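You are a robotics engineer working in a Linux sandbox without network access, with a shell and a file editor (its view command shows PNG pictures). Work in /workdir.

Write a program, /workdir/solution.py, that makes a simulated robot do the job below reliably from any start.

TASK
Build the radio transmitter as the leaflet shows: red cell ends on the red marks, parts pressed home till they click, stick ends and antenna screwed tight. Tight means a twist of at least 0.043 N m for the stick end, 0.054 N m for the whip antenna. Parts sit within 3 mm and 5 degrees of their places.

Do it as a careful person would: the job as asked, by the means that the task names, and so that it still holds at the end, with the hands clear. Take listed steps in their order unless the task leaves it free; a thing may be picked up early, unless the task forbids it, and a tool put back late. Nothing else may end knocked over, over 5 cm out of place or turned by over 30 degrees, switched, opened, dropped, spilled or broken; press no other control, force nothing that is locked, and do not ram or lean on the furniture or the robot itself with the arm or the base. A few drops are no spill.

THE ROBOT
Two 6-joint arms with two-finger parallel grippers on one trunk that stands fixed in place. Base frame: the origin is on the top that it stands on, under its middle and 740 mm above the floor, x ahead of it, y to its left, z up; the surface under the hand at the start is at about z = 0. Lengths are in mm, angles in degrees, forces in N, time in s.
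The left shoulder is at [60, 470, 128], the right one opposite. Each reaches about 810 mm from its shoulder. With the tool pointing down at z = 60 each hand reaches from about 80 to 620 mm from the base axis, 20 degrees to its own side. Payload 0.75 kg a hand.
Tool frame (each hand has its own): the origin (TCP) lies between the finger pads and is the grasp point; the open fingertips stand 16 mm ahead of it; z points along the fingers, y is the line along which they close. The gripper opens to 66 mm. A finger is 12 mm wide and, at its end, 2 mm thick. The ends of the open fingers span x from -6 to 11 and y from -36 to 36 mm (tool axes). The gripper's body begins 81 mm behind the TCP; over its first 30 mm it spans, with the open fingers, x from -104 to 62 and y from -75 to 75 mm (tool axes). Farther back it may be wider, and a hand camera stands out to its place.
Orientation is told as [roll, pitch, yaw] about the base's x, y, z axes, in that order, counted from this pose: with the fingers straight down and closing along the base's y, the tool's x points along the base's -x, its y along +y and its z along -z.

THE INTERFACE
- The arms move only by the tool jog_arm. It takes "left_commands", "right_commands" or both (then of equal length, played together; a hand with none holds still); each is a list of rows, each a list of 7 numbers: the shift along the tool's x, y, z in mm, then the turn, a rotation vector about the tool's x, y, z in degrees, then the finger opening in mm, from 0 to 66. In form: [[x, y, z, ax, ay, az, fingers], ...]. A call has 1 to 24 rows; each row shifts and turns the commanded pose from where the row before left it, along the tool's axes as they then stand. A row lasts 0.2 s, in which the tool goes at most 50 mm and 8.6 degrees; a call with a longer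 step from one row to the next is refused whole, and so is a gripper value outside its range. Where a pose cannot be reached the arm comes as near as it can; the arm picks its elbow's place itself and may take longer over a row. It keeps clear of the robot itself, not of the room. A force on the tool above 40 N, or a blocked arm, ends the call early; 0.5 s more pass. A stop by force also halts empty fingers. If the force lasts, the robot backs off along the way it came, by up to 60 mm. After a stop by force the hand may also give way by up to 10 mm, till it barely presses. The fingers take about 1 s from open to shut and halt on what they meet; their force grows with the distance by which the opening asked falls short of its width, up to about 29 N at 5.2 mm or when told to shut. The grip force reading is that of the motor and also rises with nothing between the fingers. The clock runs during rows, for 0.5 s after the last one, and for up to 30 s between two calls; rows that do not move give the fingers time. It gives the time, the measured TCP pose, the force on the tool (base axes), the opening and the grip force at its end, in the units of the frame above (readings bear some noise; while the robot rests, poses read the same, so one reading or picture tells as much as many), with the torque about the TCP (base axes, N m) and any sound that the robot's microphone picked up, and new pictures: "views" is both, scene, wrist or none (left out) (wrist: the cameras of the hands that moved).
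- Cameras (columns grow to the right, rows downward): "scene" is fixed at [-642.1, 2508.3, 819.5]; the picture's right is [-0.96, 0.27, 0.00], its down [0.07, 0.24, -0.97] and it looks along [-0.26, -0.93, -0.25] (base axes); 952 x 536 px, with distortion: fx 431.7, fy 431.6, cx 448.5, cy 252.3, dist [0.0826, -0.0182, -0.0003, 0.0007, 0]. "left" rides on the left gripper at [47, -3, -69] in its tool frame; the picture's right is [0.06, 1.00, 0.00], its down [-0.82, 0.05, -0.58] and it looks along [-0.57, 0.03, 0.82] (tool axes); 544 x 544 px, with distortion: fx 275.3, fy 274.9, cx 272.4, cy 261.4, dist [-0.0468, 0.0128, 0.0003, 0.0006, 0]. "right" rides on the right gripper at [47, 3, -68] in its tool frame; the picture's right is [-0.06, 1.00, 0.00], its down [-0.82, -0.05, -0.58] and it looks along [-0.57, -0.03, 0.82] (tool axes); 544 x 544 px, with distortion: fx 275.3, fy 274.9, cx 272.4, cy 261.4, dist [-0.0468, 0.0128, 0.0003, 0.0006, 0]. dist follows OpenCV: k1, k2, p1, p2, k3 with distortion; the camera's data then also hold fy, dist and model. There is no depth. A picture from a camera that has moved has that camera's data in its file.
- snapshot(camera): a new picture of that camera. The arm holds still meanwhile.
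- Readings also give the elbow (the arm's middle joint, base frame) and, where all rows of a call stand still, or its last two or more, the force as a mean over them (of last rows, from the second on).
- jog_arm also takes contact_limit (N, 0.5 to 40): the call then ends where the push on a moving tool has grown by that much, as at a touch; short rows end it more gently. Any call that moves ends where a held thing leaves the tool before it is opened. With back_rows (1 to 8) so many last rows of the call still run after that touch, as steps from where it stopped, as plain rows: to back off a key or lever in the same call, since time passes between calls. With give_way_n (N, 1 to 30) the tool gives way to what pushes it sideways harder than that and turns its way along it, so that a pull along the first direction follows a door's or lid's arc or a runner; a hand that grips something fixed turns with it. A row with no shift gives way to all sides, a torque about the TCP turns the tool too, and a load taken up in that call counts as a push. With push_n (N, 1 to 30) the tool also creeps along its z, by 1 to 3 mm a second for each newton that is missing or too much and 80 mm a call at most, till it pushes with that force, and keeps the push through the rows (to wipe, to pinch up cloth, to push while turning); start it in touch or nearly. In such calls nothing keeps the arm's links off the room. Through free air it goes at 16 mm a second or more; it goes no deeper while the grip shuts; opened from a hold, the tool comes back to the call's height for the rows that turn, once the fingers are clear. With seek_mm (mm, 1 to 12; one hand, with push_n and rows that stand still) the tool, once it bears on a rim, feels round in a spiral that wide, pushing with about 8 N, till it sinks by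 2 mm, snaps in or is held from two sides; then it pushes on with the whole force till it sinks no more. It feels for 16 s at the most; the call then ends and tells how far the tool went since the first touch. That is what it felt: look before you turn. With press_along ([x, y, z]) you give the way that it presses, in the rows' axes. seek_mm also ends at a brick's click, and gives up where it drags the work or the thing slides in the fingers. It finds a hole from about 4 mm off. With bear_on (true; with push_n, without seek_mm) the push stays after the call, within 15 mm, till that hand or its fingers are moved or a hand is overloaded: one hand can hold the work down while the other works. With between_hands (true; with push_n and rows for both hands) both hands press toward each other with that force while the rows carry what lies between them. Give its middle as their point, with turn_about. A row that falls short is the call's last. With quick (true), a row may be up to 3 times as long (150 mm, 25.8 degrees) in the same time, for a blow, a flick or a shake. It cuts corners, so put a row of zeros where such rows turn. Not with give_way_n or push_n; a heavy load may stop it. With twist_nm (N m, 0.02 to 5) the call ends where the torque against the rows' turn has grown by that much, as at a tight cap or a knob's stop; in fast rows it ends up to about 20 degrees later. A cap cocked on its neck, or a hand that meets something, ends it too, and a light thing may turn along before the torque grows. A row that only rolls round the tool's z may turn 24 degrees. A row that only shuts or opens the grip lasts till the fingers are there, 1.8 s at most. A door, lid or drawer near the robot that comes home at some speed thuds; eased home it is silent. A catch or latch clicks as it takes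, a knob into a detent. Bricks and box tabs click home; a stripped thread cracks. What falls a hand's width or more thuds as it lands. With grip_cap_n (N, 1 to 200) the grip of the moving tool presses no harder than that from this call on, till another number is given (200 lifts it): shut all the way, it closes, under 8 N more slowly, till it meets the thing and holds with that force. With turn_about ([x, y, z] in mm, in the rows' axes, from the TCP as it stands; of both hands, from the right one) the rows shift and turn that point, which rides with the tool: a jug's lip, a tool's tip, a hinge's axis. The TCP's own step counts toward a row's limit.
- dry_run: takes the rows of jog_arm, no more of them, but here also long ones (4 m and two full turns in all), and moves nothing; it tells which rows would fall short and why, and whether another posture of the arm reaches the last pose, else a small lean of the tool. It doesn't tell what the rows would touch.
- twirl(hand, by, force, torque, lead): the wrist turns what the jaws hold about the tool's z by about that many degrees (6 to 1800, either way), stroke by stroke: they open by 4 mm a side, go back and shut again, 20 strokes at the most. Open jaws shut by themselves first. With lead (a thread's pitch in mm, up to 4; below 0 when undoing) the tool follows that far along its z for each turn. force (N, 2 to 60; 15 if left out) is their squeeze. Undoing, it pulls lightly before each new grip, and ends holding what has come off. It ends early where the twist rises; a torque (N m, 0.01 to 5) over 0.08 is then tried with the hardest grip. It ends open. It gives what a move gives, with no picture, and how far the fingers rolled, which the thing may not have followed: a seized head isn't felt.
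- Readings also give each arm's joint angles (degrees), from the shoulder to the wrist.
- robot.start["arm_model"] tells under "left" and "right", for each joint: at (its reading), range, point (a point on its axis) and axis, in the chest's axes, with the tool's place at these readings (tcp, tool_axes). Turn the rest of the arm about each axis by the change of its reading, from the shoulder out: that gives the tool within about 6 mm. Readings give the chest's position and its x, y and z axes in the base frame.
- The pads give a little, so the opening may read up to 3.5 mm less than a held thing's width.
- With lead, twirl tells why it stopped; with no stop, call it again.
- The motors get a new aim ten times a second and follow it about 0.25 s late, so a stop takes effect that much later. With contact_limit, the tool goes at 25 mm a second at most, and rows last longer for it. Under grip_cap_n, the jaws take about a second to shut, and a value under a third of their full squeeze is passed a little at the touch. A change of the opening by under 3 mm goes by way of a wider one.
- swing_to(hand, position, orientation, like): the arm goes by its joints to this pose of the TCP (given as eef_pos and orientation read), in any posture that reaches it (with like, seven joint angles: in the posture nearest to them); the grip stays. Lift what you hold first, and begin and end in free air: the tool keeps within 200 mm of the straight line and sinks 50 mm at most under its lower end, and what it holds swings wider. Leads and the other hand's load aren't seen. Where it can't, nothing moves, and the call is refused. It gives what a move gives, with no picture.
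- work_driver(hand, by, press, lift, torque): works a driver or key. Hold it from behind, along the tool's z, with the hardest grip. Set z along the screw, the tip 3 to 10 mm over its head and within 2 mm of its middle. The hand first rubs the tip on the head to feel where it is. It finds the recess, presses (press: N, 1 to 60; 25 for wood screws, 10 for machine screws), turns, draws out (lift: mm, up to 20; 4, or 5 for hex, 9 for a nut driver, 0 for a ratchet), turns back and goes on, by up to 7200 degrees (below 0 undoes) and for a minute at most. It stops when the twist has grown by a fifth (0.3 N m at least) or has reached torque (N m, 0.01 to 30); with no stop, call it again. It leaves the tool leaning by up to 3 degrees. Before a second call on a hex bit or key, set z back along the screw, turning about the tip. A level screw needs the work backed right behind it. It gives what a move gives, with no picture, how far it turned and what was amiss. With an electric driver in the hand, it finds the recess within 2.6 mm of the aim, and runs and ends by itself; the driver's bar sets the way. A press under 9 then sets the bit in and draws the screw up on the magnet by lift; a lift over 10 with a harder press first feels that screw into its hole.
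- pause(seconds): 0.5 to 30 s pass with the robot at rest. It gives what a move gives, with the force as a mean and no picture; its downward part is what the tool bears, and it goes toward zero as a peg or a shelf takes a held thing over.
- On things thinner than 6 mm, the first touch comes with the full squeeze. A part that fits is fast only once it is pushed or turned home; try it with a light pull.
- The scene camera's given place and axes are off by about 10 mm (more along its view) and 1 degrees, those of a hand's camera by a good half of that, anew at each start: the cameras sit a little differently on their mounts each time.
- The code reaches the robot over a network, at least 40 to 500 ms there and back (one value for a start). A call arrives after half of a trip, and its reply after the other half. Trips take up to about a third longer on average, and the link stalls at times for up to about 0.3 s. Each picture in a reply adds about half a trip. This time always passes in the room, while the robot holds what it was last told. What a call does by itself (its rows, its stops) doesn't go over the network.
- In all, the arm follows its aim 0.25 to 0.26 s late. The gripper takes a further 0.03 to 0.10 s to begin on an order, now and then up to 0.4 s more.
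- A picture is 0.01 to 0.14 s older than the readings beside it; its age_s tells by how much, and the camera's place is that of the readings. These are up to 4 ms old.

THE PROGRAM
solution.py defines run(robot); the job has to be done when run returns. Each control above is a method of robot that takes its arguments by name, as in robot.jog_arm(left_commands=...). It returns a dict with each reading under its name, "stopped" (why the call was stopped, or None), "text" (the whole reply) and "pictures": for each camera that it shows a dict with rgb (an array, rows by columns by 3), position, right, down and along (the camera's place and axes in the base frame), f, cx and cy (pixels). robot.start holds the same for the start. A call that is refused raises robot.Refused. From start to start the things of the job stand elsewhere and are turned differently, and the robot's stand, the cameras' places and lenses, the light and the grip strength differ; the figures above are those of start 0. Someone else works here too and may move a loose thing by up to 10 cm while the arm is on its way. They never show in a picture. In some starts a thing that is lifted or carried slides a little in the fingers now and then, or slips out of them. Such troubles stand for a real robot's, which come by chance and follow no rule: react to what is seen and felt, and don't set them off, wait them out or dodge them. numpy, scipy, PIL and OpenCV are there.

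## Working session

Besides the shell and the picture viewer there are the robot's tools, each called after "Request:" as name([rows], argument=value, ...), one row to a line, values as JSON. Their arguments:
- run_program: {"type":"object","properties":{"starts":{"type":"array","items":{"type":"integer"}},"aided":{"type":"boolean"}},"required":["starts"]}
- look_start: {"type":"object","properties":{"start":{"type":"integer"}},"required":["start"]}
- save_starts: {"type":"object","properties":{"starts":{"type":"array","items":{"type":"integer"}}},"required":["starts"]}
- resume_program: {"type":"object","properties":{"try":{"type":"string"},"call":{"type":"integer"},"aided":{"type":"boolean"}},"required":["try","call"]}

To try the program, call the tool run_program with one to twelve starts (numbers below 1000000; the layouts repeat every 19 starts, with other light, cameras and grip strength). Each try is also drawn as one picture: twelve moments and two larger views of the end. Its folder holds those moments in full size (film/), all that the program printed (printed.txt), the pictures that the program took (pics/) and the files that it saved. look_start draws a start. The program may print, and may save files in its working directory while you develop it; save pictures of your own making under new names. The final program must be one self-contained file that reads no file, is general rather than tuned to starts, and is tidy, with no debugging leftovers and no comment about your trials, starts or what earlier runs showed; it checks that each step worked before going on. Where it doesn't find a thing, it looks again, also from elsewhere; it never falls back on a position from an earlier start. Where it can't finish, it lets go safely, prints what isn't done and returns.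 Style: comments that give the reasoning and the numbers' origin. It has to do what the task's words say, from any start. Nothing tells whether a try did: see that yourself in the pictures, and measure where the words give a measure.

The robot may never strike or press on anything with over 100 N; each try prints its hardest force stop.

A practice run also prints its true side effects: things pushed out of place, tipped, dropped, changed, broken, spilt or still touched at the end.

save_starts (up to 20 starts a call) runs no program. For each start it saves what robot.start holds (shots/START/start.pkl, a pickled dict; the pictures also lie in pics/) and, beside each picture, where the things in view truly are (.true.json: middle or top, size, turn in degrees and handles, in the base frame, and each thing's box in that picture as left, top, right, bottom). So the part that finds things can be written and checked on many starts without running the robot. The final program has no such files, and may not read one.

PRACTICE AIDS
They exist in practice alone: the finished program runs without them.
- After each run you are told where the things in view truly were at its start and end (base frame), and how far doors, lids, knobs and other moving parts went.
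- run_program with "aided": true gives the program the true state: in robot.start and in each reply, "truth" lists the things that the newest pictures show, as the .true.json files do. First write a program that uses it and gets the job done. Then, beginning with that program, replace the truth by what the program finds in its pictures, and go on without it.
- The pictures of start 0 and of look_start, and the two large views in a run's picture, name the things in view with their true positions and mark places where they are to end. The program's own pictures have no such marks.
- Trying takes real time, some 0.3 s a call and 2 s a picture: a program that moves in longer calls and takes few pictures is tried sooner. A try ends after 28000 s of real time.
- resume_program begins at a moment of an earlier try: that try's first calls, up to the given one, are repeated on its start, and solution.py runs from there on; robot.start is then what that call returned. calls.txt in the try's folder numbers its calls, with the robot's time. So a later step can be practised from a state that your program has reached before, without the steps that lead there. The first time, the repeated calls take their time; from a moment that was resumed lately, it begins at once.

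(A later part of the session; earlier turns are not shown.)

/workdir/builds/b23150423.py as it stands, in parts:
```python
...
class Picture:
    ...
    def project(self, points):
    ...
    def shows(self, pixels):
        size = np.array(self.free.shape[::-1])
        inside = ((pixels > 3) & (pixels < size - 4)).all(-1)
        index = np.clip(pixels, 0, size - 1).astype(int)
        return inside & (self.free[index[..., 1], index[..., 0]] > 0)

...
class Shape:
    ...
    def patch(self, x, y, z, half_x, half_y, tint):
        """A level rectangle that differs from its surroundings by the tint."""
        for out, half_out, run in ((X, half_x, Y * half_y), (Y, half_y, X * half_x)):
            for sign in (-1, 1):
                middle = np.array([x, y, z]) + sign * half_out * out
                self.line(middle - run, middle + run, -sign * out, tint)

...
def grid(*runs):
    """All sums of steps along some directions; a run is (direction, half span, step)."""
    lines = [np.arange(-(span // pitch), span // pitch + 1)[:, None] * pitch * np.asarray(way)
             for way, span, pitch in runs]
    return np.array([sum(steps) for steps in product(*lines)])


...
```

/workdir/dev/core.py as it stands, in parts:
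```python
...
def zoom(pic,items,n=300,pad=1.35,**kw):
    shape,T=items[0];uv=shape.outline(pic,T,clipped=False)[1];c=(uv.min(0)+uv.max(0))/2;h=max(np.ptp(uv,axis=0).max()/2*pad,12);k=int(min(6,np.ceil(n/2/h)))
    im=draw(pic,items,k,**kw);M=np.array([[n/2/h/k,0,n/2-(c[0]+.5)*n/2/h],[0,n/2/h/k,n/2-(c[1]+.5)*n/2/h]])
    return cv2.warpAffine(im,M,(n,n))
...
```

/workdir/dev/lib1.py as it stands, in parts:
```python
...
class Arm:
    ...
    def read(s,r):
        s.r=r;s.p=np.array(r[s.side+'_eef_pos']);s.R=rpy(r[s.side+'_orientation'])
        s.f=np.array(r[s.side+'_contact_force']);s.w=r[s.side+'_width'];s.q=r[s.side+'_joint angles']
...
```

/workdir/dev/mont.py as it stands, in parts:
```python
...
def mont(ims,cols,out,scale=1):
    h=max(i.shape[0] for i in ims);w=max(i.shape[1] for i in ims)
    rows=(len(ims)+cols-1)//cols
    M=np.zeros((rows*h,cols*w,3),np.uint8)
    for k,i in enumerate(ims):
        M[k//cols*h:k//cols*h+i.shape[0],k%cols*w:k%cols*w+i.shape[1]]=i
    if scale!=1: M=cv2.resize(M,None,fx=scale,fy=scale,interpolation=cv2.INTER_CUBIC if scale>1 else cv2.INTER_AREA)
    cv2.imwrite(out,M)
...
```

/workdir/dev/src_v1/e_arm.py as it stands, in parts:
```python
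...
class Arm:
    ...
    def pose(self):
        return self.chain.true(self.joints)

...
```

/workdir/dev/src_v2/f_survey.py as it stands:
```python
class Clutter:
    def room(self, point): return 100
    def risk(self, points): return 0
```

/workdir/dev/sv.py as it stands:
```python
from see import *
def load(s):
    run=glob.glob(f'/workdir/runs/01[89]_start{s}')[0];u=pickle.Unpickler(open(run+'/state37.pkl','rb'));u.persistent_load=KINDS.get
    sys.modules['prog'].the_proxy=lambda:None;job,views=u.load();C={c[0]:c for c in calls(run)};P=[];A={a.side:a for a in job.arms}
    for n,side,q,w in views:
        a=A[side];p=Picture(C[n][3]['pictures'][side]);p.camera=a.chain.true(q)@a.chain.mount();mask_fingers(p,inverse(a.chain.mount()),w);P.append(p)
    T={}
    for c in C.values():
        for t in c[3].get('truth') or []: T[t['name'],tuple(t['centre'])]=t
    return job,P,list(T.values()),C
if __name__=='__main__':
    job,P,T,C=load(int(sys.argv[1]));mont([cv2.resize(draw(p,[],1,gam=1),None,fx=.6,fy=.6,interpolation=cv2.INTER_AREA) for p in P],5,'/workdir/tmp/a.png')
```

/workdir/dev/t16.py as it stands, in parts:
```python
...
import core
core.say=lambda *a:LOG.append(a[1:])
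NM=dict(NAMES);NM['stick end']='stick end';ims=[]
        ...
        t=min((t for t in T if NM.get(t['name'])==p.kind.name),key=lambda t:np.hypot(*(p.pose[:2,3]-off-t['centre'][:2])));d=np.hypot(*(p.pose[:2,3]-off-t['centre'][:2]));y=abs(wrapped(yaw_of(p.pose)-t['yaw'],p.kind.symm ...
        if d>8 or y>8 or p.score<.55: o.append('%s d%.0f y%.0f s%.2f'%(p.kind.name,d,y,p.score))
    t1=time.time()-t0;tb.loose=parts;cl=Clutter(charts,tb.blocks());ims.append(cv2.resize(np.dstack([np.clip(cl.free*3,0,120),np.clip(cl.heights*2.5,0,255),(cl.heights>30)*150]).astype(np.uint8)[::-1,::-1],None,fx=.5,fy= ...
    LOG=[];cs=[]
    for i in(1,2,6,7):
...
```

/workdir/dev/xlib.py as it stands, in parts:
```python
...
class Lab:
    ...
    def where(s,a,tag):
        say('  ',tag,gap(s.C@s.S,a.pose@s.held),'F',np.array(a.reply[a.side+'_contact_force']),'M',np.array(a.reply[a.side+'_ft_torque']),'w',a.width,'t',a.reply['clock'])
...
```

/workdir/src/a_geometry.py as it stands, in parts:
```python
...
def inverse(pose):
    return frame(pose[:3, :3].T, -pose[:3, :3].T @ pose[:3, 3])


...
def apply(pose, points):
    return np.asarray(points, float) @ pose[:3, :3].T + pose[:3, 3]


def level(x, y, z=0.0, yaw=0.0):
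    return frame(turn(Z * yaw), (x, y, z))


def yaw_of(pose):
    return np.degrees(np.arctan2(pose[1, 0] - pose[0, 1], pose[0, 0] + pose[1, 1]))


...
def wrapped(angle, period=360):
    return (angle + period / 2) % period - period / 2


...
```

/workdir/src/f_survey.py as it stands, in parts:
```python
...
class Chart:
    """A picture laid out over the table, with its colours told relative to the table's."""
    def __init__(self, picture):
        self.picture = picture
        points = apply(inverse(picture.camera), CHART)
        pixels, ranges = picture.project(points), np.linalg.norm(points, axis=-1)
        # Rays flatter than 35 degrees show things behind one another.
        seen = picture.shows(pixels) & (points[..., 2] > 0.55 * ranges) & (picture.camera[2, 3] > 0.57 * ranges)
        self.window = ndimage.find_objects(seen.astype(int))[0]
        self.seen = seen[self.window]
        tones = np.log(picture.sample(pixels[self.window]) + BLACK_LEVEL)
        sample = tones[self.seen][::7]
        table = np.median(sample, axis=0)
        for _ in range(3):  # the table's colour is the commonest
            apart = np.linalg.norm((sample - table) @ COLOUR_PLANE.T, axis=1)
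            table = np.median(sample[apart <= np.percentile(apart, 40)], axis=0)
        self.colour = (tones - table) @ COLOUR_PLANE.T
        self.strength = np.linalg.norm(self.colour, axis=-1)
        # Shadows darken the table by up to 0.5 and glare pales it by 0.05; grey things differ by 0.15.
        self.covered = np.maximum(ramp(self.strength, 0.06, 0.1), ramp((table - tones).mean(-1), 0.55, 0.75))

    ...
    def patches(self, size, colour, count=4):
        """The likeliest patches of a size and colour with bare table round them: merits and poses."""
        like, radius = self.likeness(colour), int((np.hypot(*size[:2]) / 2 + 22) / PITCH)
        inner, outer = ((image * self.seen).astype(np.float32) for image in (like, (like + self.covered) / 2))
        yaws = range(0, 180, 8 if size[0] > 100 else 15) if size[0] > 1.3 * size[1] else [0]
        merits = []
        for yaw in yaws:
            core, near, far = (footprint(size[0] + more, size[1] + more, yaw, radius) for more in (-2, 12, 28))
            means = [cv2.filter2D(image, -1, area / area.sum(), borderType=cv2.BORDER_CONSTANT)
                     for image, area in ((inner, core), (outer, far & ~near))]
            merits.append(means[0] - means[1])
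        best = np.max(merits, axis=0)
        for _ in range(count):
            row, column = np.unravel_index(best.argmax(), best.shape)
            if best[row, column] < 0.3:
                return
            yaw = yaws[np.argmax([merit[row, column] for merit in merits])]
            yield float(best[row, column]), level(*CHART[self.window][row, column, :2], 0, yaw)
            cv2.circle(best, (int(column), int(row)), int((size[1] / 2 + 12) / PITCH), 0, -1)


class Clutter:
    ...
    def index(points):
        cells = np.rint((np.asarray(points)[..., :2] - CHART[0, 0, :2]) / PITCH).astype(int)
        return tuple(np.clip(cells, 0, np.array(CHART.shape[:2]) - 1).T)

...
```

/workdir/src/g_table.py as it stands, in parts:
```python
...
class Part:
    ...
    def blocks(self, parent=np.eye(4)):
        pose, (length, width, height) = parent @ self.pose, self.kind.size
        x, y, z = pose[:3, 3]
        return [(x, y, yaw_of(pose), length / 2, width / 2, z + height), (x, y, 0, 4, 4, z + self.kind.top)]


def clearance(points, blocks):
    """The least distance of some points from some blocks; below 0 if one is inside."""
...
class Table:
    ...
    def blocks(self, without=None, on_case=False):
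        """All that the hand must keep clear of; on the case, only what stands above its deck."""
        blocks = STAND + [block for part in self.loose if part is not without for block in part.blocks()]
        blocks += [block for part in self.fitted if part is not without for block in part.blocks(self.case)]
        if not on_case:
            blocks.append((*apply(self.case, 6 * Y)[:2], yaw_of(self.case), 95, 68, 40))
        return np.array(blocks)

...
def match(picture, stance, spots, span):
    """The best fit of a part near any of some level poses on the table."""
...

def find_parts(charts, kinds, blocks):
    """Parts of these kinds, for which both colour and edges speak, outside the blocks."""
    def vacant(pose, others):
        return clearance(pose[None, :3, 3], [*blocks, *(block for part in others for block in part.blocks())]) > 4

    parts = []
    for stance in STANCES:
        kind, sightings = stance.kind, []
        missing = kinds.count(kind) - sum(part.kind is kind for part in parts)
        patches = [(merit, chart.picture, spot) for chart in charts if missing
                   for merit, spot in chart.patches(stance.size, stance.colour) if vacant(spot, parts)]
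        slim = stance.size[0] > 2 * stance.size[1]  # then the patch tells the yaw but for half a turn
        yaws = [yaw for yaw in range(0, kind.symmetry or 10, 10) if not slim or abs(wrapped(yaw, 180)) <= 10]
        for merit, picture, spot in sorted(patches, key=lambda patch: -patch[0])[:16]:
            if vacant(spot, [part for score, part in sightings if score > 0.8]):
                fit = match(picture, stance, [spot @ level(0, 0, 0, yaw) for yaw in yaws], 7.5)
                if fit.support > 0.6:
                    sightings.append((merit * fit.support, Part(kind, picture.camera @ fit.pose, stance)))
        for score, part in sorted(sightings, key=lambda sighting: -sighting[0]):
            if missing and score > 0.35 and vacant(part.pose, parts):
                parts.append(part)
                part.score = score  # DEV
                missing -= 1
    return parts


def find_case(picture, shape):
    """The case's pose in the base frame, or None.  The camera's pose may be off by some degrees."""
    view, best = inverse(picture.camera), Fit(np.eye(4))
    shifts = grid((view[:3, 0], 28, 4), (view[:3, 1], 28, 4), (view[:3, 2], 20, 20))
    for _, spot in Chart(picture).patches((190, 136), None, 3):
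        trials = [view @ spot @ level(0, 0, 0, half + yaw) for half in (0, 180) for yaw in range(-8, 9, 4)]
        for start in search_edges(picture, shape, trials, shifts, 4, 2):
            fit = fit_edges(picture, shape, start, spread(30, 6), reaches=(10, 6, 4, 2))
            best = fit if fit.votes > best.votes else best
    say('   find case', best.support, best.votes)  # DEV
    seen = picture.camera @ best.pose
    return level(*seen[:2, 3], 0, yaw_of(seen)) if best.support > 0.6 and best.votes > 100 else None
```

View /workdir/tmp/a.png

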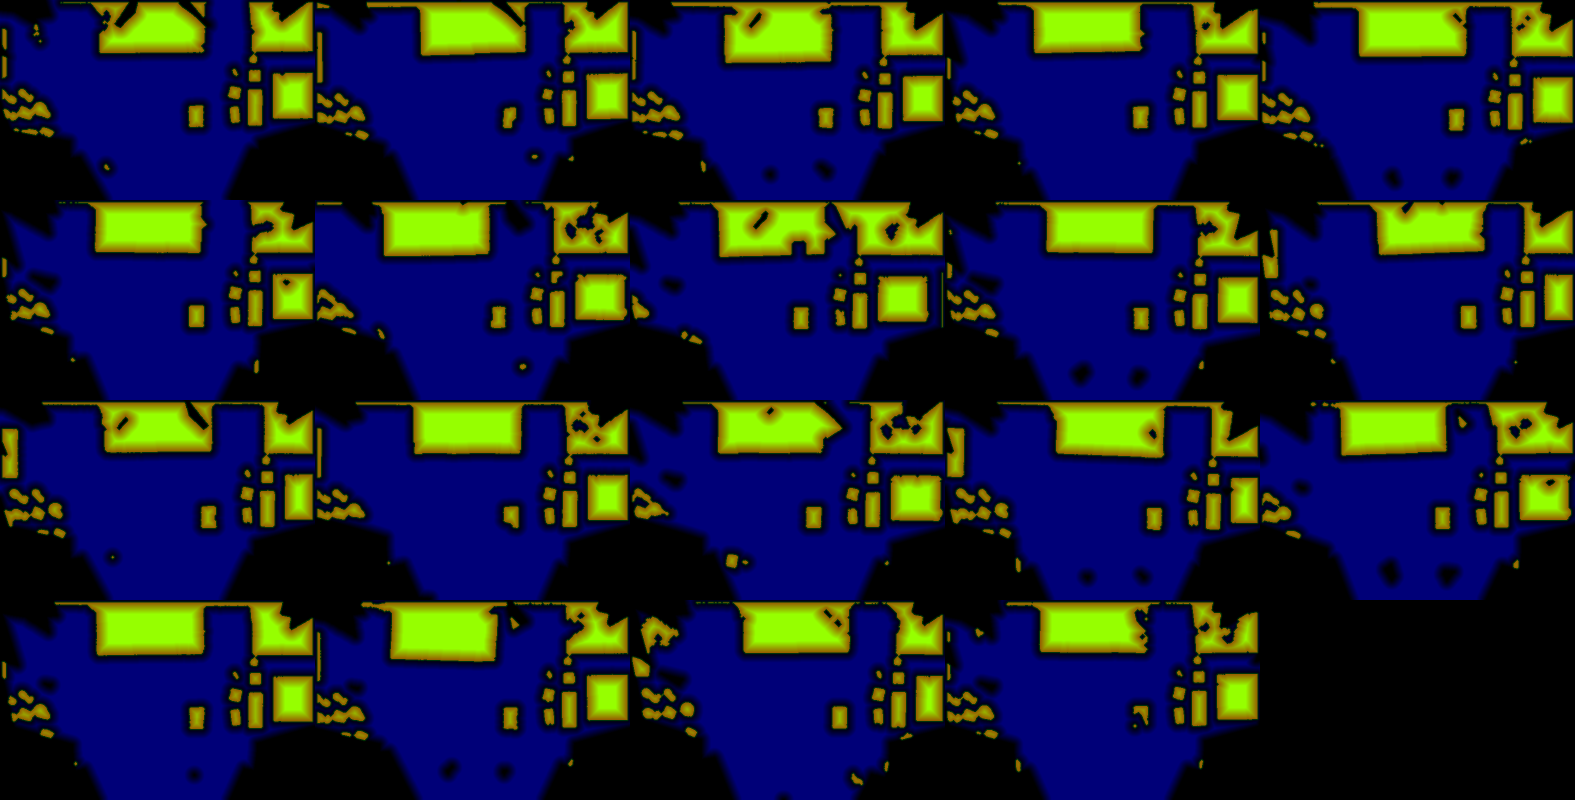

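```bash
cd /workdir/dev; rm -f ../tmp/a.png; cat > t18.py <<'E'
from sv import *
ims=[]
for s,k in((20,END),(25,END),(26,GIMBAL),(36,BEZEL),(26,CELL)):
    job,P,T,C=load(s);charts=[Chart(p) for p in P];parts=find_parts(charts,[k for k in LEAFLET for _ in k.sites],job.table.blocks());p=min((p for p in parts if p.kind is k),key=lambda p:p.score);print(s,k.name,p.pose[:3,3],p.score)
    V=[q for q in P if q.shows(q.project(apply(inverse(q.camera),p.pose[:3,3])))];V.sort(key=lambda q:np.linalg.norm(q.camera[:3,3]-p.pose[:3,3]))
    for q in V[:2]: ims.append(zoom(q,[(k.shape,inverse(q.camera)@p.pose)],240,2.5 if k is END else 1.4))
mont(ims[::2]+ims[1::2],5,'../tmp/a.png')
E
python t18.py
```

```text
20 stick end [ 188.23 -103.29   -0.  ] 0.49657957557975896
25 stick end [ 438.1  -325.47   -0.  ] 0.4675129538109483
26 gimbal [565.61 -16.78   0.  ] 0.3817238531911032
36 bezel [102.44 145.66   0.06] 0.4078999325602339
26 cell [79.57 99.4  -0.8 ] 0.44691486940569664
```

View /workdir/tmp/a.png

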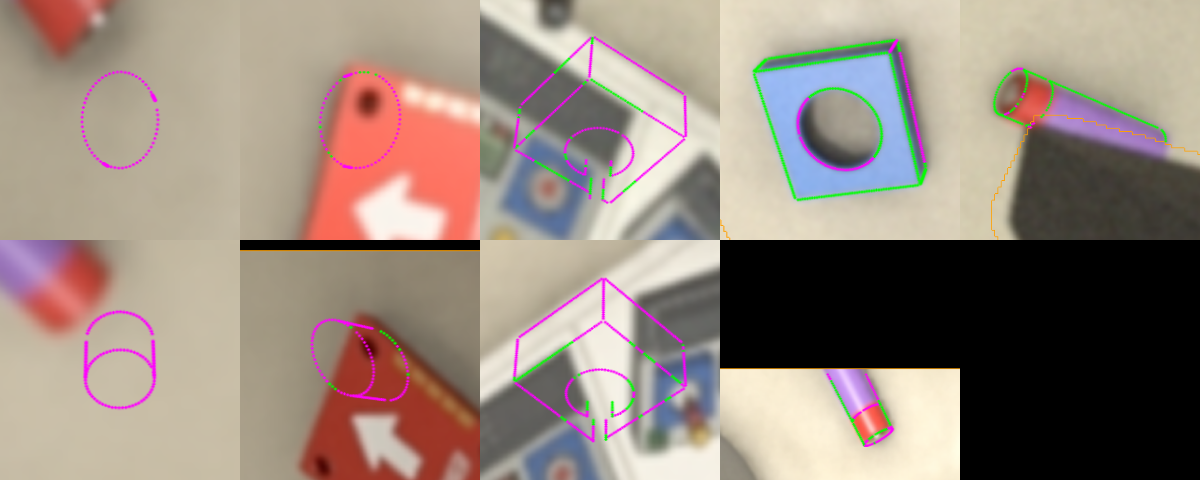

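```bash
cd /workdir; python - <<'E'
p='/workdir/src/g_table.py';s=open(p).read()
a=s.index("def find_parts");b=s.index("def find_case")
s=s[:a]+'''def examine(charts, stance, spot):
    """Judge a patch by its edges in the two nearest pictures that show it: support and pose."""
    def remoteness(picture):
        corners = apply(inverse(picture.camera) @ spot, grid(*zip((X, Y), *[np.array(stance.size[:2]) / 2] * 2)) + Z * 9)
        return np.linalg.norm(corners[4]) / (picture.shows(picture.project(corners)).mean() ** 2 + 1e-3)

    slim = stance.size[0] > 2 * stance.size[1]  # then the patch tells the yaw but for half a turn
    spots = [spot @ level(0, 0, 0, yaw) for yaw in range(0, stance.kind.symmetry or 10, 10)
             if not slim or abs(wrapped(yaw, 180)) <= 10]
    fits = [(match(picture, stance, spots, 9), picture)
            for picture in sorted((chart.picture for chart in charts), key=remoteness)[:2] if remoteness(picture) < 900]
    return max(((fit.support, picture.camera @ fit.pose) for fit, picture in fits), key=lambda entry: entry[0],
               default=(0, spot))


def find_parts(charts, kinds, blocks):
    """Parts of these kinds, for which both colour and edges speak, outside the blocks."""
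    def vacant(pose, others):
        return clearance(pose[None, :3, 3], [*blocks, *(block for part in others for block in part.blocks())]) > 6

    parts = []
    for stance in STANCES:
        missing, sightings = kinds.count(stance.kind) - sum(part.kind is stance.kind for part in parts), []
        patches = [patch for chart in charts if missing for patch in chart.patches(stance.size, stance.colour)]
        for merit, spot in sorted(patches, key=lambda patch: -patch[0]):
            if len(sightings) < 8 and vacant(spot, parts + [part for _, part in sightings]):
                support, pose = examine(charts, stance, spot)
                sightings.append((merit * support * (support > 0.6), Part(stance.kind, pose, stance)))
        for score, part in sorted(sightings, key=lambda sighting: -sighting[0]):
            part.score = score  # DEV
            if missing and score > 0.3 and vacant(part.pose, parts):
                parts.append(part)
                missing -= 1
            elif score: say('    spare', stance.kind.name, round(score, 2), part.pose[:2, 3].round())  # DEV
    return parts


'''+s[b:]
open(p,'w').write(s)
E
cd dev; python - <<'E'
s=open('t16.py').read()
s=s.replace("core.say=lambda *a:LOG.append(a[1:])","core.say=lambda *a:LOG.append(a[1:]);LOG=[]")
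a=s.index("    LOG=[];cs");s=s[:a]+"    print(s,'%.0fs'%t1,len(parts),o,[(a,float(b),*c.tolist()) for a,b,c in LOG if b>.25]);LOG.clear()\n"
s=s.replace("p.score<.55","p.score<.45")
open('t16.py','w').write(s)
E
python t16.py $(seq 19 37) | sed 's/ \+/ /g'
```

```text
19 9s 15 [] [('wheel', 0.71, 365.0, 615.0), ('wheel', 0.71, 372.0, 642.0), ('stick end', 0.65, 288.0, 614.0), ('stick end', 0.55, 305.0, 626.0), ('stick end', 0.43, 444.0, -374.0)]
20 9s 15 ['bezel d4 y0 s0.40', 'button d8 y0 s0.75', 'stick end d465 y0 s0.46'] [('wheel', 0.71, 362.0, 641.0), ('stick end', 0.43, 440.0, -370.0)]
21 8s 15 [] [('wheel', 0.67, 355.0, 614.0), ('stick end', 0.54, 281.0, 615.0), ('stick end', 0.49, 298.0, 645.0), ('stick end', 0.48, 432.0, -375.0), ('stick end', 0.48, 298.0, 644.0)]
22 8s 15 [] [('wheel', 0.66, 359.0, 614.0), ('stick end', 0.52, 285.0, 613.0), ('stick end', 0.49, 436.0, -372.0)]
23 8s 15 [] [('stick end', 0.49, 279.0, 610.0), ('stick end', 0.47, 294.0, 631.0), ('stick end', 0.44, 427.0, -375.0)]
24 9s 15 [] [('stick end', 0.53, 293.0, 607.0), ('stick end', 0.45, 440.0, -375.0)]
25 9s 15 ['stick end d698 y0 s0.61'] [('wheel', 0.56, 363.0, 661.0), ('stick end', 0.46, 90.0, -169.0)]
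26 9s 14 ['cell d3 y1 s0.45'] []
27 9s 15 [] [('wheel', 0.62, 362.0, 612.0), ('stick end', 0.54, 288.0, 616.0), ('stick end', 0.51, 288.0, 613.0), ('stick end', 0.47, 427.0, -375.0)]
28 9s 15 [] [('wheel', 0.56, 368.0, 586.0), ('stick end', 0.47, 436.0, -422.0), ('stick end', 0.33, 306.0, 586.0)]
29 10s 15 ['button d0 y89 s0.64'] [('stick end', 0.45, 437.0, -423.0), ('stick end', 0.33, 290.0, 563.0)]
30 10s 14 [] [('wheel', 0.69, 375.0, 640.0), ('stick end', 0.55, 293.0, 614.0), ('stick end', 0.47, 436.0, -375.0), ('stick end', 0.37, 458.0, -375.0)]
31 10s 14 [] []
32 9s 15 [] [('wheel', 0.67, 370.0, 558.0), ('wheel', 0.51, 378.0, 583.0), ('stick end', 0.43, 295.0, 560.0), ('stick end', 0.4, 312.0, 582.0), ('stick end', 0.4, 426.0, -429.0)]
33 11s 15 ['stick end d10 y0 s0.80'] [('wheel', 0.35, 352.0, 664.0), ('stick end', 0.47, 278.0, 664.0)]
34 11s 15 [] [('cover', 0.44, 617.0, -484.0), ('stick end', 0.55, 283.0, 605.0), ('stick end', 0.45, 431.0, -377.0), ('stick end', 0.38, 452.0, -377.0)]
35 11s 15 [] [('wheel', 0.73, 361.0, 647.0), ('wheel', 0.59, 354.0, 621.0), ('stick end', 0.49, 277.0, 620.0), ('stick end', 0.45, 433.0, -371.0)]
36 11s 15 ['bezel d2 y0 s0.41'] [('wheel', 0.6, 376.0, 582.0), ('stick end', 0.45, 313.0, 582.0), ('stick end', 0.44, 433.0, -429.0), ('stick end', 0.43, 292.0, 557.0)]
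37 11s 15 [] [('wheel', 0.72, 366.0, 640.0), ('wheel', 0.68, 360.0, 613.0), ('stick end', 0.51, 285.0, 614.0), ('stick end', 0.49, 300.0, 625.0), ('stick end', 0.43, 438.0, -372.0), ('stick end', 0.37, 459.0, -372.0)]
```

```bash
cd /workdir; python - <<'E'
p='/workdir/src/f_survey.py';s=open(p).read()
s=s.replace('''        inner, outer = ((image * self.seen).astype(np.float32) for image in (like, (like + self.covered) / 2))
''','''        # More of the same colour next to a patch means a larger thing; grey neighbours are common.
        inner = np.where(self.seen, like, 0).astype(np.float32)
        outer = np.where(self.seen, like * (2 if colour else 0.5) + self.covered / 2, 0.5).astype(np.float32)
''')
s=s.replace("cv2.filter2D(image, -1, area / area.sum(), borderType=cv2.BORDER_CONSTANT)\n                     for image, area in ((inner, core), (outer, far & ~near))]","cv2.filter2D(image, -1, area / area.sum()) for image, area in ((inner, core), (outer, far & ~near))]")
s=s.replace("self.window = ndimage.find_objects(seen.astype(int))[0]","self.window = ndimage.find_objects(ndimage.maximum_filter(seen, 21).astype(int))[0]")
open(p,'w').write(s)
p='/workdir/dev/t16.py';s=open(p).read()
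s=s.replace("len(parts),o,","[k.name for k in LEAFLET if sum(p.kind is k for p in parts)<len(k.sites)],o,").replace("p.score<.45","p.score<(.6 if p.kind in(END,WHEEL) else .4)")
open(p,'w').write(s)
E
cd dev; python t16.py $(seq 19 37) | sed 's/ \+/ /g'
```

```text
19 9s [] [] [('wheel', 0.71, 365.0, 615.0), ('wheel', 0.29, 372.0, 642.0), ('stick end', 0.65, 288.0, 614.0), ('stick end', 0.39, 305.0, 626.0)]
20 9s [] ['button d8 y2 s0.77', 'stick end d7 y0 s0.45'] [('wheel', 0.42, 362.0, 641.0), ('stick end', 0.44, 279.0, 613.0)]
21 10s [] [] [('wheel', 0.67, 355.0, 614.0), ('stick end', 0.54, 281.0, 615.0), ('stick end', 0.26, 432.0, -375.0)]
22 9s [] [] [('wheel', 0.58, 359.0, 614.0), ('stick end', 0.41, 285.0, 613.0), ('stick end', 0.27, 436.0, -372.0)]
23 9s [] [] [('stick end', 0.47, 279.0, 610.0)]
24 9s [] [] [('stick end', 0.46, 293.0, 607.0)]
25 9s [] ['bezel d2 y1 s0.39', 'stick end d699 y0 s0.55'] [('wheel', 0.69, 363.0, 662.0)]
26 8s ['gimbal'] ['bezel d2 y1 s0.34', 'cell d3 y1 s0.35', 'button d2 y10 s0.67'] []
27 8s [] [] [('wheel', 0.62, 362.0, 612.0), ('stick end', 0.51, 288.0, 613.0), ('stick end', 0.37, 288.0, 616.0)]
28 8s [] [] [('wheel', 0.5, 368.0, 586.0)]
29 10s [] ['bezel d1 y0 s0.38', 'button d0 y89 s0.51'] [('stick end', 0.31, 290.0, 563.0)]
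30 10s ['cover'] [] [('wheel', 0.4, 375.0, 642.0), ('stick end', 0.51, 293.0, 614.0), ('stick end', 0.27, 436.0, -375.0)]
31 9s ['screen'] [] [('wheel', 0.26, 367.0, 656.0)]
32 9s [] [] [('wheel', 0.65, 370.0, 558.0), ('wheel', 0.45, 378.0, 583.0), ('stick end', 0.4, 295.0, 560.0)]
33 8s [] ['stick end d10 y0 s0.76'] [('wheel', 0.6, 352.0, 664.0), ('stick end', 0.56, 278.0, 665.0)]
34 9s [] [] [('stick end', 0.42, 283.0, 605.0)]
35 8s [] [] [('wheel', 0.59, 354.0, 621.0), ('wheel', 0.38, 361.0, 647.0), ('stick end', 0.49, 277.0, 620.0)]
36 9s [] ['bezel d2 y0 s0.38'] [('wheel', 0.52, 376.0, 582.0), ('stick end', 0.37, 292.0, 557.0)]
37 9s [] [] [('wheel', 0.68, 360.0, 613.0), ('wheel', 0.33, 367.0, 640.0), ('stick end', 0.49, 285.0, 614.0), ('stick end', 0.28, 300.0, 625.0)]
```

```bash
cd /workdir/dev; rm -f ../tmp/a.png; cat > t18.py <<'E'
from sv import *
ims=[]
for s,k,xy in((19,WHEEL,(365,615)),(19,END,(288,614)),(37,WHEEL,(360,613)),(30,COVER,(203,-29)),(31,SCREEN,(111,252))):
    job,P,T,C=load(s);charts=[Chart(p) for p in P];st=[x for x in STANCES if x.kind is k][0]
    pa=sorted([(m,i,sp) for i,c in enumerate(charts) for m,sp in c.patches(st.size,st.colour) if np.hypot(*(sp[:2,3]-xy))<45],key=lambda x:-x[0])
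    print(s,k.name,[(round(m,2),i,*sp[:2,3].tolist(),round(yaw_of(sp)),round(float(examine(charts,st,sp)[0]),2)) for m,i,sp in pa[:4]]);su,pose=examine(charts,st,pa[0][2])
    V=[q for q in P if q.shows(q.project(apply(inverse(q.camera),pose[:3,3])))];V.sort(key=lambda q:np.linalg.norm(q.camera[:3,3]-pose[:3,3]))
    for q in (V+V)[:2]: ims.append(zoom(q,[(k.shape,inverse(q.camera)@pose)],240,4 if k in(END,WHEEL) else 1.4))
mont(ims[::2]+ims[1::2],5,'../tmp/a.png')
E
python t18.py
```

```text
19 wheel [(0.96, 4, 360.0, 610.0, 0, 0.74), (0.39, 4, 382.0, 650.0, 0, 0.74)]
19 stick end [(0.8, 4, 294.0, 600.0, 0, 0.81), (0.65, 4, 306.0, 632.0, 0, 0.6)]
37 wheel [(0.97, 4, 350.0, 612.0, 0, 0.7), (0.44, 4, 372.0, 650.0, 0, 0.75)]
30 cover [(0.97, 6, 208.0, -28.0, 8, 0.48), (0.95, 1, 208.0, -28.0, 16, 0.48), (0.8, 5, 214.0, -24.0, 16, 0.47), (0.75, 1, 182.0, -36.0, 16, 0.53)]
31 screen [(0.95, 0, 116.0, 252.0, 0, 0.32)]
```

View /workdir/tmp/a.png

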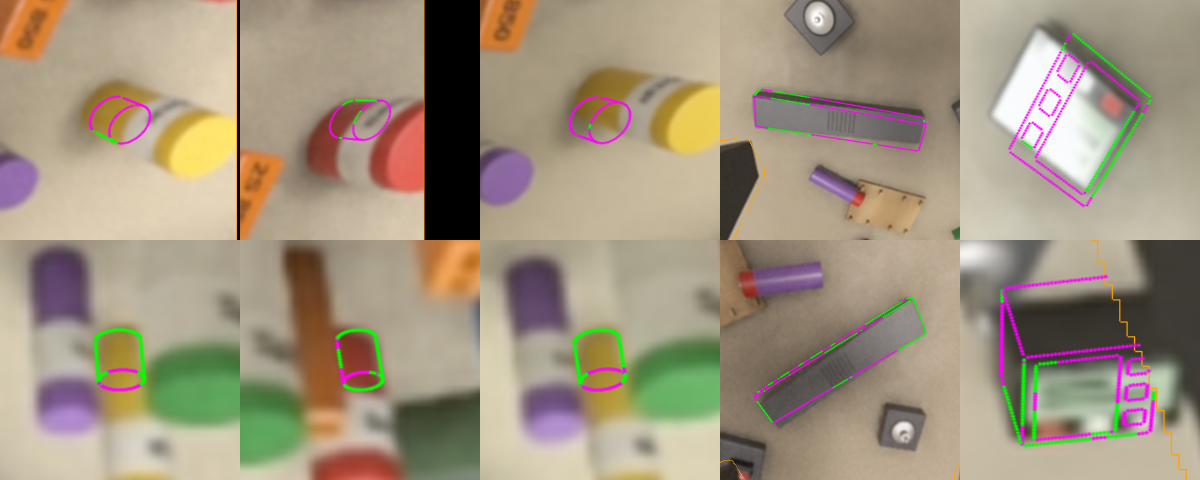

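```bash
cd /workdir; python - <<'E'
p='/workdir/src/g_table.py';s=open(p).read()
a=s.index("    slim = stance.size[0]");b=s.index("def find_parts")
s=s[:a]+'''    period = stance.kind.symmetry or 10
    slim = stance.size[0] > 2 * stance.size[1]  # then the patch tells the yaw but for half a turn
    yaws = [half + yaw for half in range(0, period, 180) for yaw in range(-8, 9, 2)] if slim else range(0, period, 10)
    pictures = sorted((chart.picture for chart in charts), key=remoteness)
    fits = [(match(picture, stance, [spot @ level(0, 0, 0, yaw) for yaw in yaws], 9), picture)
            for picture in pictures[:2] if remoteness(picture) < 1.3 * remoteness(pictures[0])]
    return max(((fit.support, picture.camera @ fit.pose) for fit, picture in fits), key=lambda entry: entry[0])


'''+s[b:]
s=s.replace('"""Judge a patch by its edges in the two nearest pictures that show it: support and pose."""','"""Judge a patch by its edges in the nearest picture, or one nearly as near: support and pose."""')
open(p,'w').write(s)
E
cd dev; python t16.py $(seq 19 37) | sed 's/ \+/ /g'
```

```text
19 8s [] [] []
20 8s [] ['screen d8 y1 s0.68', 'button d8 y2 s0.77', 'stick end d7 y0 s0.45'] []
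21 9s [] [] [('stick end', 0.26, 432.0, -375.0)]
22 7s [] [] [('stick end', 0.27, 436.0, -372.0)]
23 10s [] [] []
24 9s [] [] []
25 10s ['stick end'] ['bezel d2 y0 s0.37'] []
26 10s ['gimbal'] ['bezel d2 y1 s0.34', 'cell d3 y2 s0.35', 'button d2 y10 s0.67'] []
27 9s [] ['button d4 y40 s0.50'] [('stick end', 0.37, 288.0, 616.0)]
28 9s ['stick end'] [] []
29 8s [] ['bezel d1 y0 s0.38', 'button d0 y89 s0.51'] []
30 8s [] [] [('stick end', 0.27, 436.0, -375.0)]
31 8s ['screen'] [] [('wheel', 0.26, 367.0, 656.0)]
32 8s [] [] []
33 9s [] ['stick end d10 y0 s0.76'] []
34 8s [] [] []
35 8s [] [] [('cover', 0.36, 528.0, 17.0)]
36 8s [] ['bezel d2 y0 s0.38'] []
37 8s [] [] []
```

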